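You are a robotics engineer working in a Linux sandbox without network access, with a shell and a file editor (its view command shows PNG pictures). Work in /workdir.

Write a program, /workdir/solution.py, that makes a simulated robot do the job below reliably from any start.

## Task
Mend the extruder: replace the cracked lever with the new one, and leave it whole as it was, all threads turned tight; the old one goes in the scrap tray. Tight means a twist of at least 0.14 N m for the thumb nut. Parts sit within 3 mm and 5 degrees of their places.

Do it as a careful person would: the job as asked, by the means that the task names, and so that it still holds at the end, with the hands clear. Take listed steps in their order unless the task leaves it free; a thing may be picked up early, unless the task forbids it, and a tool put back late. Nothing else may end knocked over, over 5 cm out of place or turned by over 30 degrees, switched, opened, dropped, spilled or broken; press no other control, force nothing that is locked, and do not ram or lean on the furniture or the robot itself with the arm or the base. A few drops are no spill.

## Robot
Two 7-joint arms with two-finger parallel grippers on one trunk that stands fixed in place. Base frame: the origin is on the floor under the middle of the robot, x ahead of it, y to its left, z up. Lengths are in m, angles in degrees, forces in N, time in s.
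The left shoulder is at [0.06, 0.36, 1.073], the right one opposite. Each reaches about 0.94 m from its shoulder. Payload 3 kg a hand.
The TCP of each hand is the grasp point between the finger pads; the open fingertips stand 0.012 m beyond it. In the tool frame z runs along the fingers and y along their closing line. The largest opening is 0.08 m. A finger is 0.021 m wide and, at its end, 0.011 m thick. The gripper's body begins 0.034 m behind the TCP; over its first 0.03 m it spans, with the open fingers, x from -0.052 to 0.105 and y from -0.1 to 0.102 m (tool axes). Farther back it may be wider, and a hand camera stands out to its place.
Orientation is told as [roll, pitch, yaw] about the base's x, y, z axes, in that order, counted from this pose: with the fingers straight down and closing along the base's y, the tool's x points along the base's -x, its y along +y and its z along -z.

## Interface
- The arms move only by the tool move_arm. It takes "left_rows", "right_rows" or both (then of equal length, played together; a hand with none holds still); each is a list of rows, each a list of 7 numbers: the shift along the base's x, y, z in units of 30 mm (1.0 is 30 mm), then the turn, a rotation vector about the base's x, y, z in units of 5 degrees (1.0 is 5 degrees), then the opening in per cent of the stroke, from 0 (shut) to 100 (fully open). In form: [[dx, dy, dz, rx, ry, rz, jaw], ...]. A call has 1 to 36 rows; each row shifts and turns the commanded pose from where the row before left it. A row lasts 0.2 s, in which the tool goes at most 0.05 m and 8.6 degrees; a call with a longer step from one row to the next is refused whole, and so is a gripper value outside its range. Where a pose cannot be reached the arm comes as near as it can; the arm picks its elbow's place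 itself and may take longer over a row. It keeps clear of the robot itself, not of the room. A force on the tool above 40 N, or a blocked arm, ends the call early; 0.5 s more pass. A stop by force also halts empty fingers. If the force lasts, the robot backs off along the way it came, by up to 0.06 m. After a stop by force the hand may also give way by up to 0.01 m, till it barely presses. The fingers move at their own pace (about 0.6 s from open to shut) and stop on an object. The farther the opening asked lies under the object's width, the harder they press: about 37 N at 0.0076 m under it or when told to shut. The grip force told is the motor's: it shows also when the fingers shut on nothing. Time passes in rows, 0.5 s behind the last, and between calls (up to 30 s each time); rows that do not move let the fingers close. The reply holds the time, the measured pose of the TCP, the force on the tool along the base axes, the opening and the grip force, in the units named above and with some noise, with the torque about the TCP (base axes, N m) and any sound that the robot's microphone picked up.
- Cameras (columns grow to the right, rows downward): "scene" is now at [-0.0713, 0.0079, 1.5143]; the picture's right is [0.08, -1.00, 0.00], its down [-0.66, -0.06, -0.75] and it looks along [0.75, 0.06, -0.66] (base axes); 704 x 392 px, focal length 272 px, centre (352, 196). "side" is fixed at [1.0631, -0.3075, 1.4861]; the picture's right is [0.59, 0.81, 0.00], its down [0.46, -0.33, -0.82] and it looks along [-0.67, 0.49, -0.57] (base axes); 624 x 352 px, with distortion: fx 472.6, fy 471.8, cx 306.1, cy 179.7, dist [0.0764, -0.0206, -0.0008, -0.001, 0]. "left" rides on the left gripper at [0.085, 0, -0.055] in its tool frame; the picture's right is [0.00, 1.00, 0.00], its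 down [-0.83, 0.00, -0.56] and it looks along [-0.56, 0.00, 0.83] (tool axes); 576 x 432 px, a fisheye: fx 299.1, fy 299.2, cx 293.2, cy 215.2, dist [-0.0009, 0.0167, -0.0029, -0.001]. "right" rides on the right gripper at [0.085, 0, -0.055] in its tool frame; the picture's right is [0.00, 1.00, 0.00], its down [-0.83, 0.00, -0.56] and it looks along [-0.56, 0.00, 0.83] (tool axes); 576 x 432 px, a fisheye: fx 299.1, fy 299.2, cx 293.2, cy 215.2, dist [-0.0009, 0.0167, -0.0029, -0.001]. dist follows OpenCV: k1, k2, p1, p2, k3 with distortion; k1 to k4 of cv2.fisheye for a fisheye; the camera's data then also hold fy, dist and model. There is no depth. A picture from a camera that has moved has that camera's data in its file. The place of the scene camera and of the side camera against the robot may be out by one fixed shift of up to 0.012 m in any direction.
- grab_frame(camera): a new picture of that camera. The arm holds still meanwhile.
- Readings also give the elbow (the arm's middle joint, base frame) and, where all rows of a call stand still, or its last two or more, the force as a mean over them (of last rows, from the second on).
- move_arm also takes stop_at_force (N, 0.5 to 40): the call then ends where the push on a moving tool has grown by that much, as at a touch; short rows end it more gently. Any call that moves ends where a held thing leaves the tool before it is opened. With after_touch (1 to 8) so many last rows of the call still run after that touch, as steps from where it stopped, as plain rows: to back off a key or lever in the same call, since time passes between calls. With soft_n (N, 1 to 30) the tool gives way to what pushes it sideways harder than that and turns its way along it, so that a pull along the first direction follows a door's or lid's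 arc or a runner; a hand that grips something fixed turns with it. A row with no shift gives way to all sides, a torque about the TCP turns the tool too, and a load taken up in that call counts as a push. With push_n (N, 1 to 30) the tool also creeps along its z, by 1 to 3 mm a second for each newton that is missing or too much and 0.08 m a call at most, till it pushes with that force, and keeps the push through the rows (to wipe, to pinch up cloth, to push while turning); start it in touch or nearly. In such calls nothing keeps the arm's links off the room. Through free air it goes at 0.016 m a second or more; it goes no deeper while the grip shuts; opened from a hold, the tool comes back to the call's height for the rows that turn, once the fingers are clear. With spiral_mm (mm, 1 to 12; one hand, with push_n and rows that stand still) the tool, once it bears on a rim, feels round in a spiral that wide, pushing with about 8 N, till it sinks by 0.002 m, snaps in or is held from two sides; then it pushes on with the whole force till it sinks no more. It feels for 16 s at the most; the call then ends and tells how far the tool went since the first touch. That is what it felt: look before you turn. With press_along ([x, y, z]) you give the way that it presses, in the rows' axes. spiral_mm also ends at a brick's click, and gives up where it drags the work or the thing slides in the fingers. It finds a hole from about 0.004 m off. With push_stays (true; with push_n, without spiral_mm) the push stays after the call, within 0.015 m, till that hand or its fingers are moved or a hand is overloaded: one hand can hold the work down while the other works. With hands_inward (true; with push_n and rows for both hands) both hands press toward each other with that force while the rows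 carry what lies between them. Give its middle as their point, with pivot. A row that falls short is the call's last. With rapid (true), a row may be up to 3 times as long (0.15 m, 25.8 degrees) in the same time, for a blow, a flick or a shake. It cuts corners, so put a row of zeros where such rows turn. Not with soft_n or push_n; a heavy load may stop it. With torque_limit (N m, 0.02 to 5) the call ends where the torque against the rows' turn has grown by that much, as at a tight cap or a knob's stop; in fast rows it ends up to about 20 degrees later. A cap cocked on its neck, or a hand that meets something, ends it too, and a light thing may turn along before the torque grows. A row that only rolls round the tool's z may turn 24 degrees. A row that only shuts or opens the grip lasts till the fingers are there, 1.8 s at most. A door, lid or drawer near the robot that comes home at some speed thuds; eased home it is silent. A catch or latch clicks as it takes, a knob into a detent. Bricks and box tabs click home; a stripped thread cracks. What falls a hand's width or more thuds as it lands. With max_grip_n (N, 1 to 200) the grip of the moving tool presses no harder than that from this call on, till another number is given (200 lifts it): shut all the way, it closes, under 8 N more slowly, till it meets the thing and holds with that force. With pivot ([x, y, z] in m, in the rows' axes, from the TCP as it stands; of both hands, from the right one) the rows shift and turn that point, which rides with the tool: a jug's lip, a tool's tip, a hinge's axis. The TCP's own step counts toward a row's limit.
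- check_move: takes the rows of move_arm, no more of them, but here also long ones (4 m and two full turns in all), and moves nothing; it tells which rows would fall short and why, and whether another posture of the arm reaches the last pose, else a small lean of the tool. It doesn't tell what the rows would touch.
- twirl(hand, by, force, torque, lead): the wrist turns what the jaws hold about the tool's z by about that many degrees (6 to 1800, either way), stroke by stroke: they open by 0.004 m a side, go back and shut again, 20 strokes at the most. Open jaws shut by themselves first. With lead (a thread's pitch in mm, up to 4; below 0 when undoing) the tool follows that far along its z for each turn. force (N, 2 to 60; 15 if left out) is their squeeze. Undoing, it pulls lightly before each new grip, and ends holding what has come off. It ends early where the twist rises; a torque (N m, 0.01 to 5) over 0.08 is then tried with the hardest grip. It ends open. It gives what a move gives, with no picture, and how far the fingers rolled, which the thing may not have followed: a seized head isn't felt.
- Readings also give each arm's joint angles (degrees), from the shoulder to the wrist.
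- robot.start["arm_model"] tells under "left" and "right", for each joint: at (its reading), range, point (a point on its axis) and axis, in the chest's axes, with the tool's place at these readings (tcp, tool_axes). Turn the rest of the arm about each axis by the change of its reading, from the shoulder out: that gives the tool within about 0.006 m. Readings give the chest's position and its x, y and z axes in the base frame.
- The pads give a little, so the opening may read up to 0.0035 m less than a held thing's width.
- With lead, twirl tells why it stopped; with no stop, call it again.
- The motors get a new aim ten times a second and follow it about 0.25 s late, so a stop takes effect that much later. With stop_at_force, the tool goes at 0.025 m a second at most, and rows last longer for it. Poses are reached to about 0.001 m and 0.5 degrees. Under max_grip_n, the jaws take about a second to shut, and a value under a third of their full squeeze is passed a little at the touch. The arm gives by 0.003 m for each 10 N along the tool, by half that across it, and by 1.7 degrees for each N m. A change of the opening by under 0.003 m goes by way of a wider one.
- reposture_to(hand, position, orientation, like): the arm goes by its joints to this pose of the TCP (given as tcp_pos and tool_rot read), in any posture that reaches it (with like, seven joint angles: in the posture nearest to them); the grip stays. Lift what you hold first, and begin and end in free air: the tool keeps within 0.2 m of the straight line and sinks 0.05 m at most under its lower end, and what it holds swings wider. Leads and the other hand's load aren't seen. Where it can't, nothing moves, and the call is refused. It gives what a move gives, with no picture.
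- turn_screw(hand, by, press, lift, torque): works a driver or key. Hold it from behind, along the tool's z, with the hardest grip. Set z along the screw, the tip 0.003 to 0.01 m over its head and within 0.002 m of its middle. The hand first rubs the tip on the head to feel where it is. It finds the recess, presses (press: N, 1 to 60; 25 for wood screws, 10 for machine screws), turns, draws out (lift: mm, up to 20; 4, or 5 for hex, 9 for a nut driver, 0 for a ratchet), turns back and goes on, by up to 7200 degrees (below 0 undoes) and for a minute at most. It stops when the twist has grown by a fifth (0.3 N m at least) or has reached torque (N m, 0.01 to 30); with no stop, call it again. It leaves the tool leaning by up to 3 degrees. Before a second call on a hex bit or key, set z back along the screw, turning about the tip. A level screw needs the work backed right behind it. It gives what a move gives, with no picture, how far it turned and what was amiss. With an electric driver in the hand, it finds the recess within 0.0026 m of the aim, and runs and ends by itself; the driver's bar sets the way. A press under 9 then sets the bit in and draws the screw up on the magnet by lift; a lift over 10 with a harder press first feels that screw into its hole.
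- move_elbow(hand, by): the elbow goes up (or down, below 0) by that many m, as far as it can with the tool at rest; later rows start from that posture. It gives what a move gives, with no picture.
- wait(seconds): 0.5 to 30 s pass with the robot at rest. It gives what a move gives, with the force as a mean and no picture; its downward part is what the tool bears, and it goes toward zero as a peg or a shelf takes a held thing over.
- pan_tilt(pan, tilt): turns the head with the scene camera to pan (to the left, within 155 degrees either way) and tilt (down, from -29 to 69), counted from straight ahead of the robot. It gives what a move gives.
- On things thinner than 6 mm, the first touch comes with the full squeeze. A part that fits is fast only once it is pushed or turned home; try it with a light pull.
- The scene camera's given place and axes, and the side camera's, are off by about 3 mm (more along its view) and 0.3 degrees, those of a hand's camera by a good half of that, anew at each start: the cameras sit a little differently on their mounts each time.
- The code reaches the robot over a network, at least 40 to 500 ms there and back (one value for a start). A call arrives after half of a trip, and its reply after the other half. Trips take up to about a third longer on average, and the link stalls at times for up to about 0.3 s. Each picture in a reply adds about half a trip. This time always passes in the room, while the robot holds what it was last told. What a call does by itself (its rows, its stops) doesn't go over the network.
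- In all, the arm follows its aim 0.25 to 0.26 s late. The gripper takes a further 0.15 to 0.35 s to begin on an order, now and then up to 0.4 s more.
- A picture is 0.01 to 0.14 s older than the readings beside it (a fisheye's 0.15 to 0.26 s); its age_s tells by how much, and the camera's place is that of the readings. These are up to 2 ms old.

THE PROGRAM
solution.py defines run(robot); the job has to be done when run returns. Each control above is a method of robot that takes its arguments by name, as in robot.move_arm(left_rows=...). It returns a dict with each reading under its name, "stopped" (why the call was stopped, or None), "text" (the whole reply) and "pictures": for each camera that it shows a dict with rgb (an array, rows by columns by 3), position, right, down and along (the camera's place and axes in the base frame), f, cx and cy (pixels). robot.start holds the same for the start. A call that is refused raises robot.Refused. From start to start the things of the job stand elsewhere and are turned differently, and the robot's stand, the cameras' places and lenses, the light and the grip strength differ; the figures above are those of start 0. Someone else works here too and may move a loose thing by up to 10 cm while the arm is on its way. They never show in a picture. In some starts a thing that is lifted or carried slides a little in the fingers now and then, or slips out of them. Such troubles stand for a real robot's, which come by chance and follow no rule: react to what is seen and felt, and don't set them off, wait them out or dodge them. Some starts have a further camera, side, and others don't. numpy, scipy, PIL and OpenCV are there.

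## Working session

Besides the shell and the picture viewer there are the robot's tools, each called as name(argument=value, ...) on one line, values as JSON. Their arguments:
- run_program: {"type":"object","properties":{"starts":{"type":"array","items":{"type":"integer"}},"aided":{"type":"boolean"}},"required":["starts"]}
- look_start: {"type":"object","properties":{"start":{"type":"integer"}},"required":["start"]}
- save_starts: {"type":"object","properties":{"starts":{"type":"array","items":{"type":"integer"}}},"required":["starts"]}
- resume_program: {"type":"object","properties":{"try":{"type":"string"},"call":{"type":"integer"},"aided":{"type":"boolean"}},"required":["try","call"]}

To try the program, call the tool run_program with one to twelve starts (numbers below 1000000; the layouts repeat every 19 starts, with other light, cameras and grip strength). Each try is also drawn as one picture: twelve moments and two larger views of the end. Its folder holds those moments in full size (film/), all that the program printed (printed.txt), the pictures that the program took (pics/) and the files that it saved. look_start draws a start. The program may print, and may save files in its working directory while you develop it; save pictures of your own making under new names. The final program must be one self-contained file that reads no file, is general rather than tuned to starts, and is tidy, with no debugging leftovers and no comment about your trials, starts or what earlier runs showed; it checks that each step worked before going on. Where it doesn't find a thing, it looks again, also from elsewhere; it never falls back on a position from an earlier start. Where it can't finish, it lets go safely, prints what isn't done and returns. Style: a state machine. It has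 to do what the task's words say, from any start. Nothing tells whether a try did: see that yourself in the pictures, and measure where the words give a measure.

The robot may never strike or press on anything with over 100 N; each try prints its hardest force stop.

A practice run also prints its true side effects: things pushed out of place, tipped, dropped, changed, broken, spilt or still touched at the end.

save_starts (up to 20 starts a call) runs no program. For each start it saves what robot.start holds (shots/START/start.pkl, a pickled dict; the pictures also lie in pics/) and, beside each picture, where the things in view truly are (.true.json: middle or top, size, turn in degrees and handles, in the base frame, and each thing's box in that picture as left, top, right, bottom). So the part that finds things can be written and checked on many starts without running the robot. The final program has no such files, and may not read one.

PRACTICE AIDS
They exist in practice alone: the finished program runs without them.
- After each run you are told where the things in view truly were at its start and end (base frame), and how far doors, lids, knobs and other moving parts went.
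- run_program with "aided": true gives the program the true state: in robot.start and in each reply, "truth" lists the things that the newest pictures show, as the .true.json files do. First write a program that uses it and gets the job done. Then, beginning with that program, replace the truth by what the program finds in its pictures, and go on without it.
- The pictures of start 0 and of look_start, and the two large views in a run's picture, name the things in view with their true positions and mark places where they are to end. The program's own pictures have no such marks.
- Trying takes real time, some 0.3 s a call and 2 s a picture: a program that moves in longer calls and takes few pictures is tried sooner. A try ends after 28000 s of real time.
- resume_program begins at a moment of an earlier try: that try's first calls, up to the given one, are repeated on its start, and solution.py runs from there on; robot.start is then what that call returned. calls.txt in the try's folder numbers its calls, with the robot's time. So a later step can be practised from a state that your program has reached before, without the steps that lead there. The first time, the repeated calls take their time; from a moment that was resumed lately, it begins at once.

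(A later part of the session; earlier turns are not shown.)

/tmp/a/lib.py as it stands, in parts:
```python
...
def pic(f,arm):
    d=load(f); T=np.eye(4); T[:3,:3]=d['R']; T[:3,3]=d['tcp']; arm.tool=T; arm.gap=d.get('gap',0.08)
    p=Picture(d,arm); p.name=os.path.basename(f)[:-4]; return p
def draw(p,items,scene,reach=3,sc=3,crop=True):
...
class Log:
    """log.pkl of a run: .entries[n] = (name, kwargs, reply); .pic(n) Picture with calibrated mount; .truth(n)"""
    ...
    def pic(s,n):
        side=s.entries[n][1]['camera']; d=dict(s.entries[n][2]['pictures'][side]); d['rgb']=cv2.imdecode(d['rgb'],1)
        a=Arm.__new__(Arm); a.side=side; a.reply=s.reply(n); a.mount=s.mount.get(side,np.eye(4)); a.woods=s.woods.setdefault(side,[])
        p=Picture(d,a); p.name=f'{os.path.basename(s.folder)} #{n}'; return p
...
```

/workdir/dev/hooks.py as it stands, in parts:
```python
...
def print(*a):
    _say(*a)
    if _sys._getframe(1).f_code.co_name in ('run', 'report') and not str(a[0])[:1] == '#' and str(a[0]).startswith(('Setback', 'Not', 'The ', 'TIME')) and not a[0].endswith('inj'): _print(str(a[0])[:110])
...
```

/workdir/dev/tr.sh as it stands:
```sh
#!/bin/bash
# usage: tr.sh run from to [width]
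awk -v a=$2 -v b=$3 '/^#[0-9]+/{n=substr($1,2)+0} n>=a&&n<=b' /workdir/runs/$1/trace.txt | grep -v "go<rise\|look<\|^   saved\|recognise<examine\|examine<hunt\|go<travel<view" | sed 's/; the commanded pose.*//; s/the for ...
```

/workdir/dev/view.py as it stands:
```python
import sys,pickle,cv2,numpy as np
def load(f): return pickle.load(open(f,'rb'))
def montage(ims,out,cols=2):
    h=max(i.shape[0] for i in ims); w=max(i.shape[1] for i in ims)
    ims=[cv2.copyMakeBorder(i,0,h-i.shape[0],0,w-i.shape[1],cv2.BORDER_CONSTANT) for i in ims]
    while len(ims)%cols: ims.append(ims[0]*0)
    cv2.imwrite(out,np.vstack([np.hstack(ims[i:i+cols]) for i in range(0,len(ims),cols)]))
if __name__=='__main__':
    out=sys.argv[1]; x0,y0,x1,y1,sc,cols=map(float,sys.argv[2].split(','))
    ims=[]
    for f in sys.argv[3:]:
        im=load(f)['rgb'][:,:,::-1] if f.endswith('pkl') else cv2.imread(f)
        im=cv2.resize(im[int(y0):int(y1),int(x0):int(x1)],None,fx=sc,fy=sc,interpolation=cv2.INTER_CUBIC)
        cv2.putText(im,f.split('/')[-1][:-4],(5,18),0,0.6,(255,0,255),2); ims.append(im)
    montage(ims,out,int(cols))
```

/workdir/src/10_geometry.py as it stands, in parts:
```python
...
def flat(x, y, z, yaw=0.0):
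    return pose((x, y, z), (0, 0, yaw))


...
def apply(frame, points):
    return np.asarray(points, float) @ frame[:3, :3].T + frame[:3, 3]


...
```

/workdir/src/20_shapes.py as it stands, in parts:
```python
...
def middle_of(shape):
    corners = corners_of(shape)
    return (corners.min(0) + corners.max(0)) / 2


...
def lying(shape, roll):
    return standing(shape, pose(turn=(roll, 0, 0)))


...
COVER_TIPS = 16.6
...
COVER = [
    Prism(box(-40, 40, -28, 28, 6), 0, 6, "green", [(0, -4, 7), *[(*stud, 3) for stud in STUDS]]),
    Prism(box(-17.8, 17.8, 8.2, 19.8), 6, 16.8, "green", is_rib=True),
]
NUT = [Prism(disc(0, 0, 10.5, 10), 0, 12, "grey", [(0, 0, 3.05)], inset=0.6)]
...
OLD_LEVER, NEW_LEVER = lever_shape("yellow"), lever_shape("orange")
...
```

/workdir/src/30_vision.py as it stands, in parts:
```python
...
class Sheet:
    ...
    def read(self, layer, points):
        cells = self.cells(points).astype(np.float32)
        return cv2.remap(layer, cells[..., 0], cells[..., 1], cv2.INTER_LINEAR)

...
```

```bash
cd /workdir; cat > dev/t39.py <<'E'
exec(open('dev/lib.py').read())
L=Log('040_start106')
for k in L.frames: L.pic(k) if k<231 and L.entries[k][1]['camera']=='right' else None
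ims=[]
for n in (227,231):
    n=max(k for k in L.frames if k<=n); p=L.pic(n)
    place=flat(0.6264,-0.1244,0.906,-60.1)@flat(*-middle_of(NEW_LEVER))
    im=draw(p,[(NEW_LEVER,place)],[(NEW_LEVER,place)],sc=1,crop=False)
    ims.append(np.hstack([p.rgb[:,:,::-1].astype(np.uint8),im,cv2.cvtColor((p.share['orange']*255).astype(np.uint8),cv2.COLOR_GRAY2BGR)]))
    print(n,p.arm.woods[-1],np.median(p.arm.woods,0))
cv2.imwrite('v/a.png',np.vstack(ims))
E
python3 dev/t39.py; dev/tr.sh 040_start106 200 228 200 | grep -v "suspects\|examine" | head -30
```

```text
226 [ 0.127 -0.374] [ 0.127 -0.374]
231 [ 0.124 -0.357] [ 0.126 -0.374]
 calibrated right q 0.89 mount [ 1.68 -1.51 -0.46 -0.09 0.01 -0.08] extruder [ 595.55 12.44 900.11 -0. -0. -135.02] from [ 595.09 13.02 899.98 -0. -0. -134.96]
#209 405.6 R go<travel<take n35 d[102.96 54.07 -3.79] r-244 | [ 678.6 57.3 1024.3] [-0.1, 38.2, -44.0] F[-0.2, 0.4, -0.3] T0.04 g21.4/0 j7 71
#210 409.5 R go<travel<take n6 d[ -1.74 0.47 -79.69] r0 | [676.2 56.8 945.7] [-0.1, 37.8, -43.6] F[0.2, 0.2, -0.2] T0.0 g21.4/0 j7 66
 fit recognise<sight<take orange q 0.85 e 1.4 at [651.51 79.21 905.67] yaw -44.0 lean 0.0 moved [ 1.04 -0.76 -0. 0.01 -0.01 -0.32]
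#213 412.8 R go<take n6 d[ 1.47 0.06 -29.29] r-0 | [677. 57.9 916.1] [-0.1, 37.8, -44.1] F[1.2, 0.2, -0.2] T0.0 g21.4/0 j7 65
#214 413.8 R shift<align<take n2 d[ 0.77 -1.04 0. ] r0 | [677.5 58.1 915.9] [-0.1, 37.8, -44.0] F[-2.0, 0.1, 2.4] T0.04 g21.3/0 j7 65
#215 414.8 R shift<align<take n2 d[ 0.27 -1.24 0. ] r0 | [677.7 55.9 915.9] [-0.1, 37.8, -44.1] F[-0.4, 0.5, 0.6] T0.01 g21.4/0 j7 65
#216 415.9 R shift<set_fingers<take n1 d[0. 0. 0.] r0 | [677.7 56.9 915.9] [-0.1, 37.8, -44.1] F[0.62, 0.07, 0.42] T0.02 g9.7/45 j7 65
#217 417.3 R shift<take n4 d[ 0. 0. 20.] r0 | [678.6 56.7 936.2] [-0.1, 37.8, -44.1] F[-0.1, 0.2, -0.9] T0.02 g9.7/45 j7 66
 plan direct new lever 0.0s cost inf None
 plan stopover new lever 1.8s cost 4.6 right grip [73.11 0. 16.21] lean [ 0. 38. 0.] yaw 0 -> uv [ 74.18 116.65 6. ] 75
#218 424.0 R carry<hover n20 d[ -33.67 -208.47 5.12] r-16 | [ 644.1 -151.1 940.9] [-0.2, 38.2, -60.1] F[-1.0, -0.4, 0.5] T0.02 g9.6/45 j7 55
 fit check_hold<hover orange q 0.63 e 0.6 at [ 625.07 -121.61 930.66] yaw -60.1 lean 0.3 moved [ 0.01 0.4 -0.28 -0.08 0.02 0.13]
 fit check_hold<hover orange q 0.65 e 0.7 at [ 625.16 -121.71 931.25] yaw -60.1 lean 0.2 moved [ 0.51 0.43 -0.99 -0.14 -0.44 0.03]
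 fit check_hold<hover orange q 0.66 e 0.8 at [ 625.15 -121.61 931.24] yaw -60.0 lean 0.6 moved [ 0.28 0.09 -0.09 0.02 -0.41 -0.12]
 fit check_hold<hover orange q 0.42 e -0.4 at [ 625.2 -121.74 933.22] yaw -60.2 lean 3.4 moved [ -0.16 0.39 -1.17 -0.17 -10.78 0.15]
 fit check_hold<hover orange q 0.64 e 0.7 at [ 625.25 -121.81 931.27] yaw -60.0 lean 0.3 moved [ 0.23 0.11 0.29 0.05 -3.09 -0.19]
 fit check_hold<hover orange q 0.35 e -0.8 at [ 625.34 -121.85 926.87] yaw -60.3 lean 10.7 moved [ 3.4 0.4 -1.03 -0.27 3.09 0.24]
 fit check_hold<hover orange q 0.67 e 0.8 at [ 624.76 -120.93 931.42] yaw -60.0 lean 3.9 moved [ 0.01 0.12 -0.47 0.13 6.78 -0.3 ]
 fit check_hold<hover orange q 0.24 e -1.2 at [ 622.5 -117.25 938.88] yaw -60.3 lean 21.6 moved [-0.25 0.25 6.19 -0.09 -6.62 0.26]
 fit check_hold<hover orange q 0.26 e -1.1 at [ 622.49 -116.95 938.03] yaw -60.4 lean 21.0 moved [-0.04 0.09 0.51 -0.05 -0.61 0.06]
 fit check_hold<hover orange q 0.31 e -0.9 at [ 625.07 -121.37 927.63] yaw -60.3 lean 13.8 moved [ 6.09 0.4 -2.06 -0.31 14.02 0.18]
 fit check_hold<hover orange q 0.66 e 0.8 at [ 624.71 -120.85 931.49] yaw -60.0 lean 4.5 moved [-2.01 0.13 0.96 0.15 9.32 -0.27]
 fit check_hold<hover orange q 0.15 e -1.7 at [ 625.75 -123.48 945.9 ] yaw -60.1 lean 33.7 moved [ -4.89 0.07 3.2 -0.02 -11.53 0.05]
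 fit check_hold<hover orange q 0.29 e -1.0 at [ 625.36 -122.01 935.03] yaw -60.5 lean 21.5 moved [ -1.53 0.19 3.65 -0.12 -12.16 0.4 ]
 fit check_hold<hover orange q 0.23 e -1.3 at [ 632.07 -133.82 912.15] yaw -60.3 lean 40.5 moved [ 2.02 0.29 -1.2 -0.33 4.26 -0.05]
 fit check_hold<hover orange q 0.29 e -1.0 at [ 631.58 -132.7 914.39] yaw -60.2 lean 39.0 moved [ 1.41 0.15 -1.02 0.03 1.51 0.02]
 fit check_hold<hover orange q 0.63 e 0.6 at [ 625.24 -121.86 931.2 ] yaw -60.1 lean 0.6 moved [-0.1 0.39 -6.77 -0.21 0.36 -0.02]
 fit check_hold<hover orange q 0.65 e 0.7 at [ 625.18 -121.65 931.24] yaw -60.0 lean 0.4 moved [ 0.68 0.09 -0.25 -0.01 -0.96 -0.12]
 fit check_hold<hover orange q 0.26 e -1.2 at [ 622.64 -117.34 933.28] yaw -60.5 lean 11.7 moved [ 0.29 0.23 -0.48 -0.22 -2.52 0.38]
```

View /workdir/v/a.png

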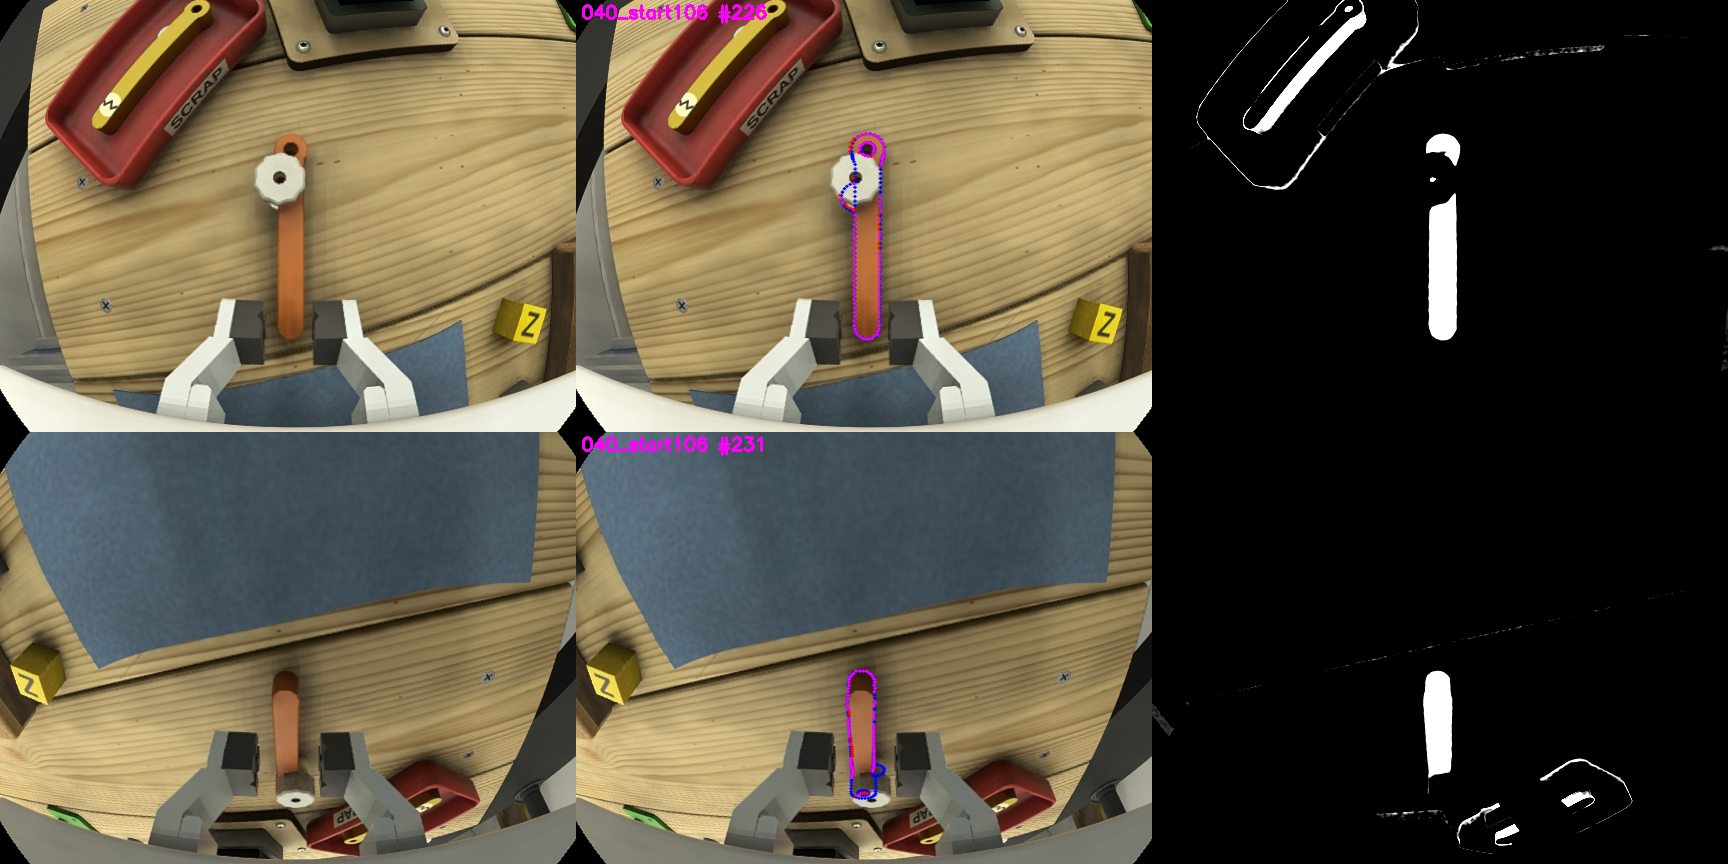

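```bash
cd /workdir; grep -n "^Setback\|let_go\|feel_round\|lay_down" runs/040_start106/trace.txt | sed 's/; the commanded pose.*//; s/the force on the tool changed by as much as was asked/FORCE/; s/ j3 -\?[0-9]*//; s/  */ /g' | cut -c1-170 | sed -n 1,60p; python3 - <<'E'
exec(open('dev/lib.py').read())
for sh,r in ((COVER,0),(COVER,180-COVER_TIPS),(NUT,90),(NUT,0)): print(apply(lying(sh,r),middle_of(sh))*1000)
E
```

```text
80:Setback (undo the thumb nuts): stopped in row 13 (left hand): the held thing left the tool
210:Setback (undo the thumb nuts): stopped in row 24 (left hand): the held thing left the tool
275:#166 323.5 L shift<set_fingers<let_go n1 d[0. 0. 0.] r0 | [766.9 205. 919.6] [0.0, -0.2, -59.9] F[-0.06, -0.1, -0.11] T0.0 g17.9/0 j7 -45
276:#167 325.0 L shift<let_go<put n4 d[ 0. 0. 28.] r0 | [766.2 204. 948.6] [0.0, -0.2, -59.9] F[0.5, -0.3, -0.2] T0.02 g17.9/0 j7 -45
298:#185 352.0 L shift<set_fingers<let_go n1 d[0. 0. 0.] r0 | [ 514.5 -116.1 917.2] [-0.1, -0.2, -96.2] F[-0.16, -0.02, -0.01] T0.0 g16.8/0 j7 -42
299:#186 353.4 L shift<let_go<put n4 d[ 0. 0. 28.] r0 | [ 514.5 -116.5 945.4] [-0.1, -0.2, -96.2] F[0.8, -0.7, -0.2] T0.0 g16.8/0 j7 -42
365:#223 434.4 R shift<set_fingers<let_go n1 d[0. 0. 0.] r0 | [ 645.2 -153.6 916.1] [0.4, 37.9, -59.8] F[0.24, 0.37, 2.4] T-0.03 g16.8/0 j7 54
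366:#224 435.9 R shift<let_go<put n4 d[ 0. 0. 28.] r0 | [ 644.3 -153.1 942.9] [0.4, 37.9, -59.8] F[0.8, 0.8, -0.1] T0.0 g16.8/0 j7 55
378:Setback (fit the new lever): the new lever is not where it was
424:Setback (fit the new lever): the new lever is not where it was
470:Setback (fit the new lever): the new lever is not where it was
556:#318 631.0 L feel_round<insert<fit n1 d[0. 0. 0.] r0 | [569. -34.8 968.1] [-0.2, -7.7, -135.1] F[0.21, 0.47, 1.67] T-0.01 g9.7/45 j7 -90 STOP stopped in row 1 (left h
587:#321 637.2 L shift<set_fingers<let_go n1 d[0. 0. 0.] r0 | [569. -34.8 968.1] [-0.1, -7.7, -135.0] F[-0.08, -0.14, 0.06] T0.0 g16.9/0 j7 -90
588:#322 638.6 L shift<let_go<insert n4 d[ 0. 0. 28.] r0 | [569. -35. 995.8] [-0.1, -7.7, -135.1] F[-0.3, 0.2, 0.2] T-0.01 g16.9/0 j7 -90
640:#343 692.3 L feel_round<insert<fit n1 d[0. 0. 0.] r0 | [604.3 5.2 997.8] [0.0, 0.2, -135.9] F[-0.14, 0.07, 2.79] T0.01 g10.4/45 j7 -91
677:#352 721.6 L feel_round<insert<fit n1 d[0. 0. 0.] r0 | [608. 4.6 997.4] [0.1, 0.2, -135.8] F[-0.04, 0.03, 2.76] T0.0 g10.4/45 j7 -91
715:#362 752.6 L feel_round<insert<fit n1 d[0. 0. 0.] r0 | [607.9 4. 997.5] [-0.1, 0.1, -135.8] F[-0.09, 0.12, 2.8] T0.03 g10.4/46 j7 -91
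748:Setback (refit the cover): the cover does not go onto its pins
783:#371 771.6 L go<travel<lay_down n10 d[156.37 199.98 19.24] r75 | [ 764.1 204.5 1042.5] [0.1, 0.2, -60.3] F[-0.9, -0.3, -0.7] T0.02 g10.4/45 j7 -42
784:#372 779.4 L shift<lay_down<lay_down n36 d[ 0. 0. -71.19] r0 | [764.4 203.9 973.9] [-0.1, 0.3, -60.0] F[0.6, 0.6, -0.5] T-0.02 g10.4/45 j7 -41
785:#373 785.8 L shift<lay_down<lay_down n36 d[ 0. 0. -71.19] r0 | [764.3 204.8 919.5] [0.0, 0.3, -60.0] F[0.1, -0.8, 1.2] T-0.01 g10.4/45 j7 -40 STOP stopped in row 29 (
786:#374 787.1 L shift<set_fingers<let_go n1 d[0. 0. 0.] r0 | [764.3 204.7 919.5] [0.0, 0.3, -60.0] F[-0.29, -0.12, -0.07] T0.01 g17.5/0 j7 -40
787:#375 788.5 L shift<let_go<lay_down n4 d[ 0. 0. 28.] r0 | [763.8 205.7 948.8] [0.0, 0.3, -60.0] F[0.0, -0.2, -0.6] T0.0 g17.5/0 j7 -40
869:#411 876.0 L feel_round<insert<fit n1 d[0. 0. 0.] r0 | [608.8 4.5 997.3] [0.0, 0.1, -135.8] F[-0.17, 0.22, 2.75] T0.0 g10.4/44 j7 -92
905:#419 905.4 L feel_round<insert<fit n1 d[0. 0. 0.] r0 | [609.2 4.1 997.3] [0.4, 0.0, -136.3] F[-0.08, 0.07, 2.81] T0.0 g10.4/45 j7 -93
914:#428 931.0 L feel_round<insert<fit n1 d[0. 0. 0.] r0 | [607.2 4.7 997.3] [0.3, 0.0, -135.0] F[-0.09, 0.01, 2.72] T0.0 g10.4/45 j7 -92
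947:Setback (refit the cover): the cover does not go onto its pins
982:#437 952.4 L go<travel<lay_down n10 d[158.46 202.19 20.02] r75 | [ 766.6 206.1 1046.3] [0.4, 0.6, -60.8] F[0.3, 0.4, 0.8] T0.0 g10.4/45 j7 -43
983:#438 960.2 L shift<lay_down<lay_down n36 d[ 0. 0. -71.12] r0 | [764.4 207.1 973.1] [0.4, 0.6, -60.8] F[1.1, -0.8, -0.2] T0.02 g10.4/44 j7 -42
984:#439 966.6 L shift<lay_down<lay_down n36 d[ 0. 0. -71.12] r0 | [765.6 205.7 919.9] [0.3, 0.6, -60.8] F[0.4, 0.1, 1.7] T-0.05 g10.4/45 j7 -42 STOP stopped in row 29 (l
985:#440 967.8 L shift<set_fingers<let_go n1 d[0. 0. 0.] r0 | [765.6 206.5 919.8] [0.3, 0.6, -60.8] F[0.0, 0.07, 0.11] T-0.01 g17.8/0 j7 -42
986:#441 969.2 L shift<let_go<lay_down n4 d[ 0. 0. 28.] r0 | [765.7 206.8 947.6] [0.4, 0.6, -60.8] F[0.8, -0.3, 0.3] T-0.01 g17.8/0 j7 -42
1074:#482 1061.6 L feel_round<insert<fit n1 d[0. 0. 0.] r0 | [ 603.8 3.5 1003.2] [0.2, 1.4, -136.1] F[-0.1, 0.08, 2.73] T-0.02 g10.6/45 j7 -92
1082:#490 1088.2 L feel_round<insert<fit n1 d[0. 0. 0.] r0 | [604.2 1.4 992.6] [0.1, 1.1, -135.5] F[0.13, 0.38, 1.87] T-0.04 g10.6/45 j7 -91
1085:#493 1091.3 L shift<set_fingers<let_go n1 d[0. 0. 0.] r0 | [604.1 1.5 992.5] [0.1, 1.0, -135.5] F[-0.17, 0.19, 0.19] T-0.01 g17.9/0 j7 -91
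1086:#494 1092.8 L shift<let_go<insert n4 d[ 0. 0. 28.] r0 | [ 602.2 1.6 1018.2] [0.1, 1.0, -135.6] F[-0.1, -0.7, -0.1] T0.02 g17.9/0 j7 -92
1097:Setback (tighten the thumb nuts): the thumb nut is not where it was
1171:#540 1198.2 R shift<set_fingers<let_go n1 d[0. 0. 0.] r0 | [ 623.9 -110.5 923. ] [18.6, -14.0, -34.7] F[-0.04, -0.24, -0.14] T0.01 g25.8/0 j7 53
1172:#541 1199.6 R shift<let_go<put n4 d[ 0. 0. 28.] r0 | [ 622. -109.1 950.6] [18.6, -14.0, -34.7] F[0.0, -0.1, 0.3] T0.01 g25.8/0 j7 54
1199:#558 1237.3 R shift<set_fingers<let_go n1 d[0. 0. 0.] r0 | [ 627.8 -113.9 915.9] [0.0, 45.2, -60.3] F[0.09, 0.14, 0.22] T-0.03 g25.8/0 j7 44
1200:#559 1238.7 R shift<let_go<put n4 d[ 0. 0. 28.] r0 | [ 627.9 -114.3 944. ] [0.0, 45.2, -60.3] F[0.5, -0.4, -0.8] T0.01 g25.8/0 j7 46
[0.  0.  8.4]
[0.    0.    5.707]
[0.    0.    9.986]
[0. 0. 6.]
```

```bash
cd /workdir && ls && grep -n "def is_aside" -A 8 src/50_bench.py && grep -n "is_aside" src/*.py && cat dev/build.sh
```

```text
dev
pics
runs
shots
solution.py
src
src_bak_ctx4
src_bak_ctx5a
src_bak_ctx6a
src_bak_ctx7a
src_bak_ctx7b
src_bak_ctx8a
src_bak_ctx9a
src_bak_ctx9b
start0
v
118:    def is_aside(self, part):
119-        """True if a part is known to lie on the bench, off the extruder."""
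120-        return not (part.arm or part.lost) and part.centre[2] < self.level + 0.025
121-
122-    def scene(self, *without):
123-        return [(FRAME, self.extruder)] + [(TRAY_WALLS if part is self.tray else part.shape, part.place)
124-                                           for part in self.parts if not part.lost and part not in without]
125-
126-    def solid_points(self, *without):
src/50_bench.py:118:    def is_aside(self, part):
src/70_job.py:73:        nuts = sorted((nut for nut in self.bench.nuts if not self.bench.is_aside(nut)),
src/70_job.py:86:        if self.bench.is_aside(cover):
#!/bin/bash
cd /workdir; cat src/*.py > solution.py
[ "$1" = dev ] && cat dev/hooks.py >> solution.py
[ -n "$2" ] && cat $2 dev/states.py >> solution.py
python3 -c "import ast;ast.parse(open('solution.py').read())" && wc -l solution.py
```

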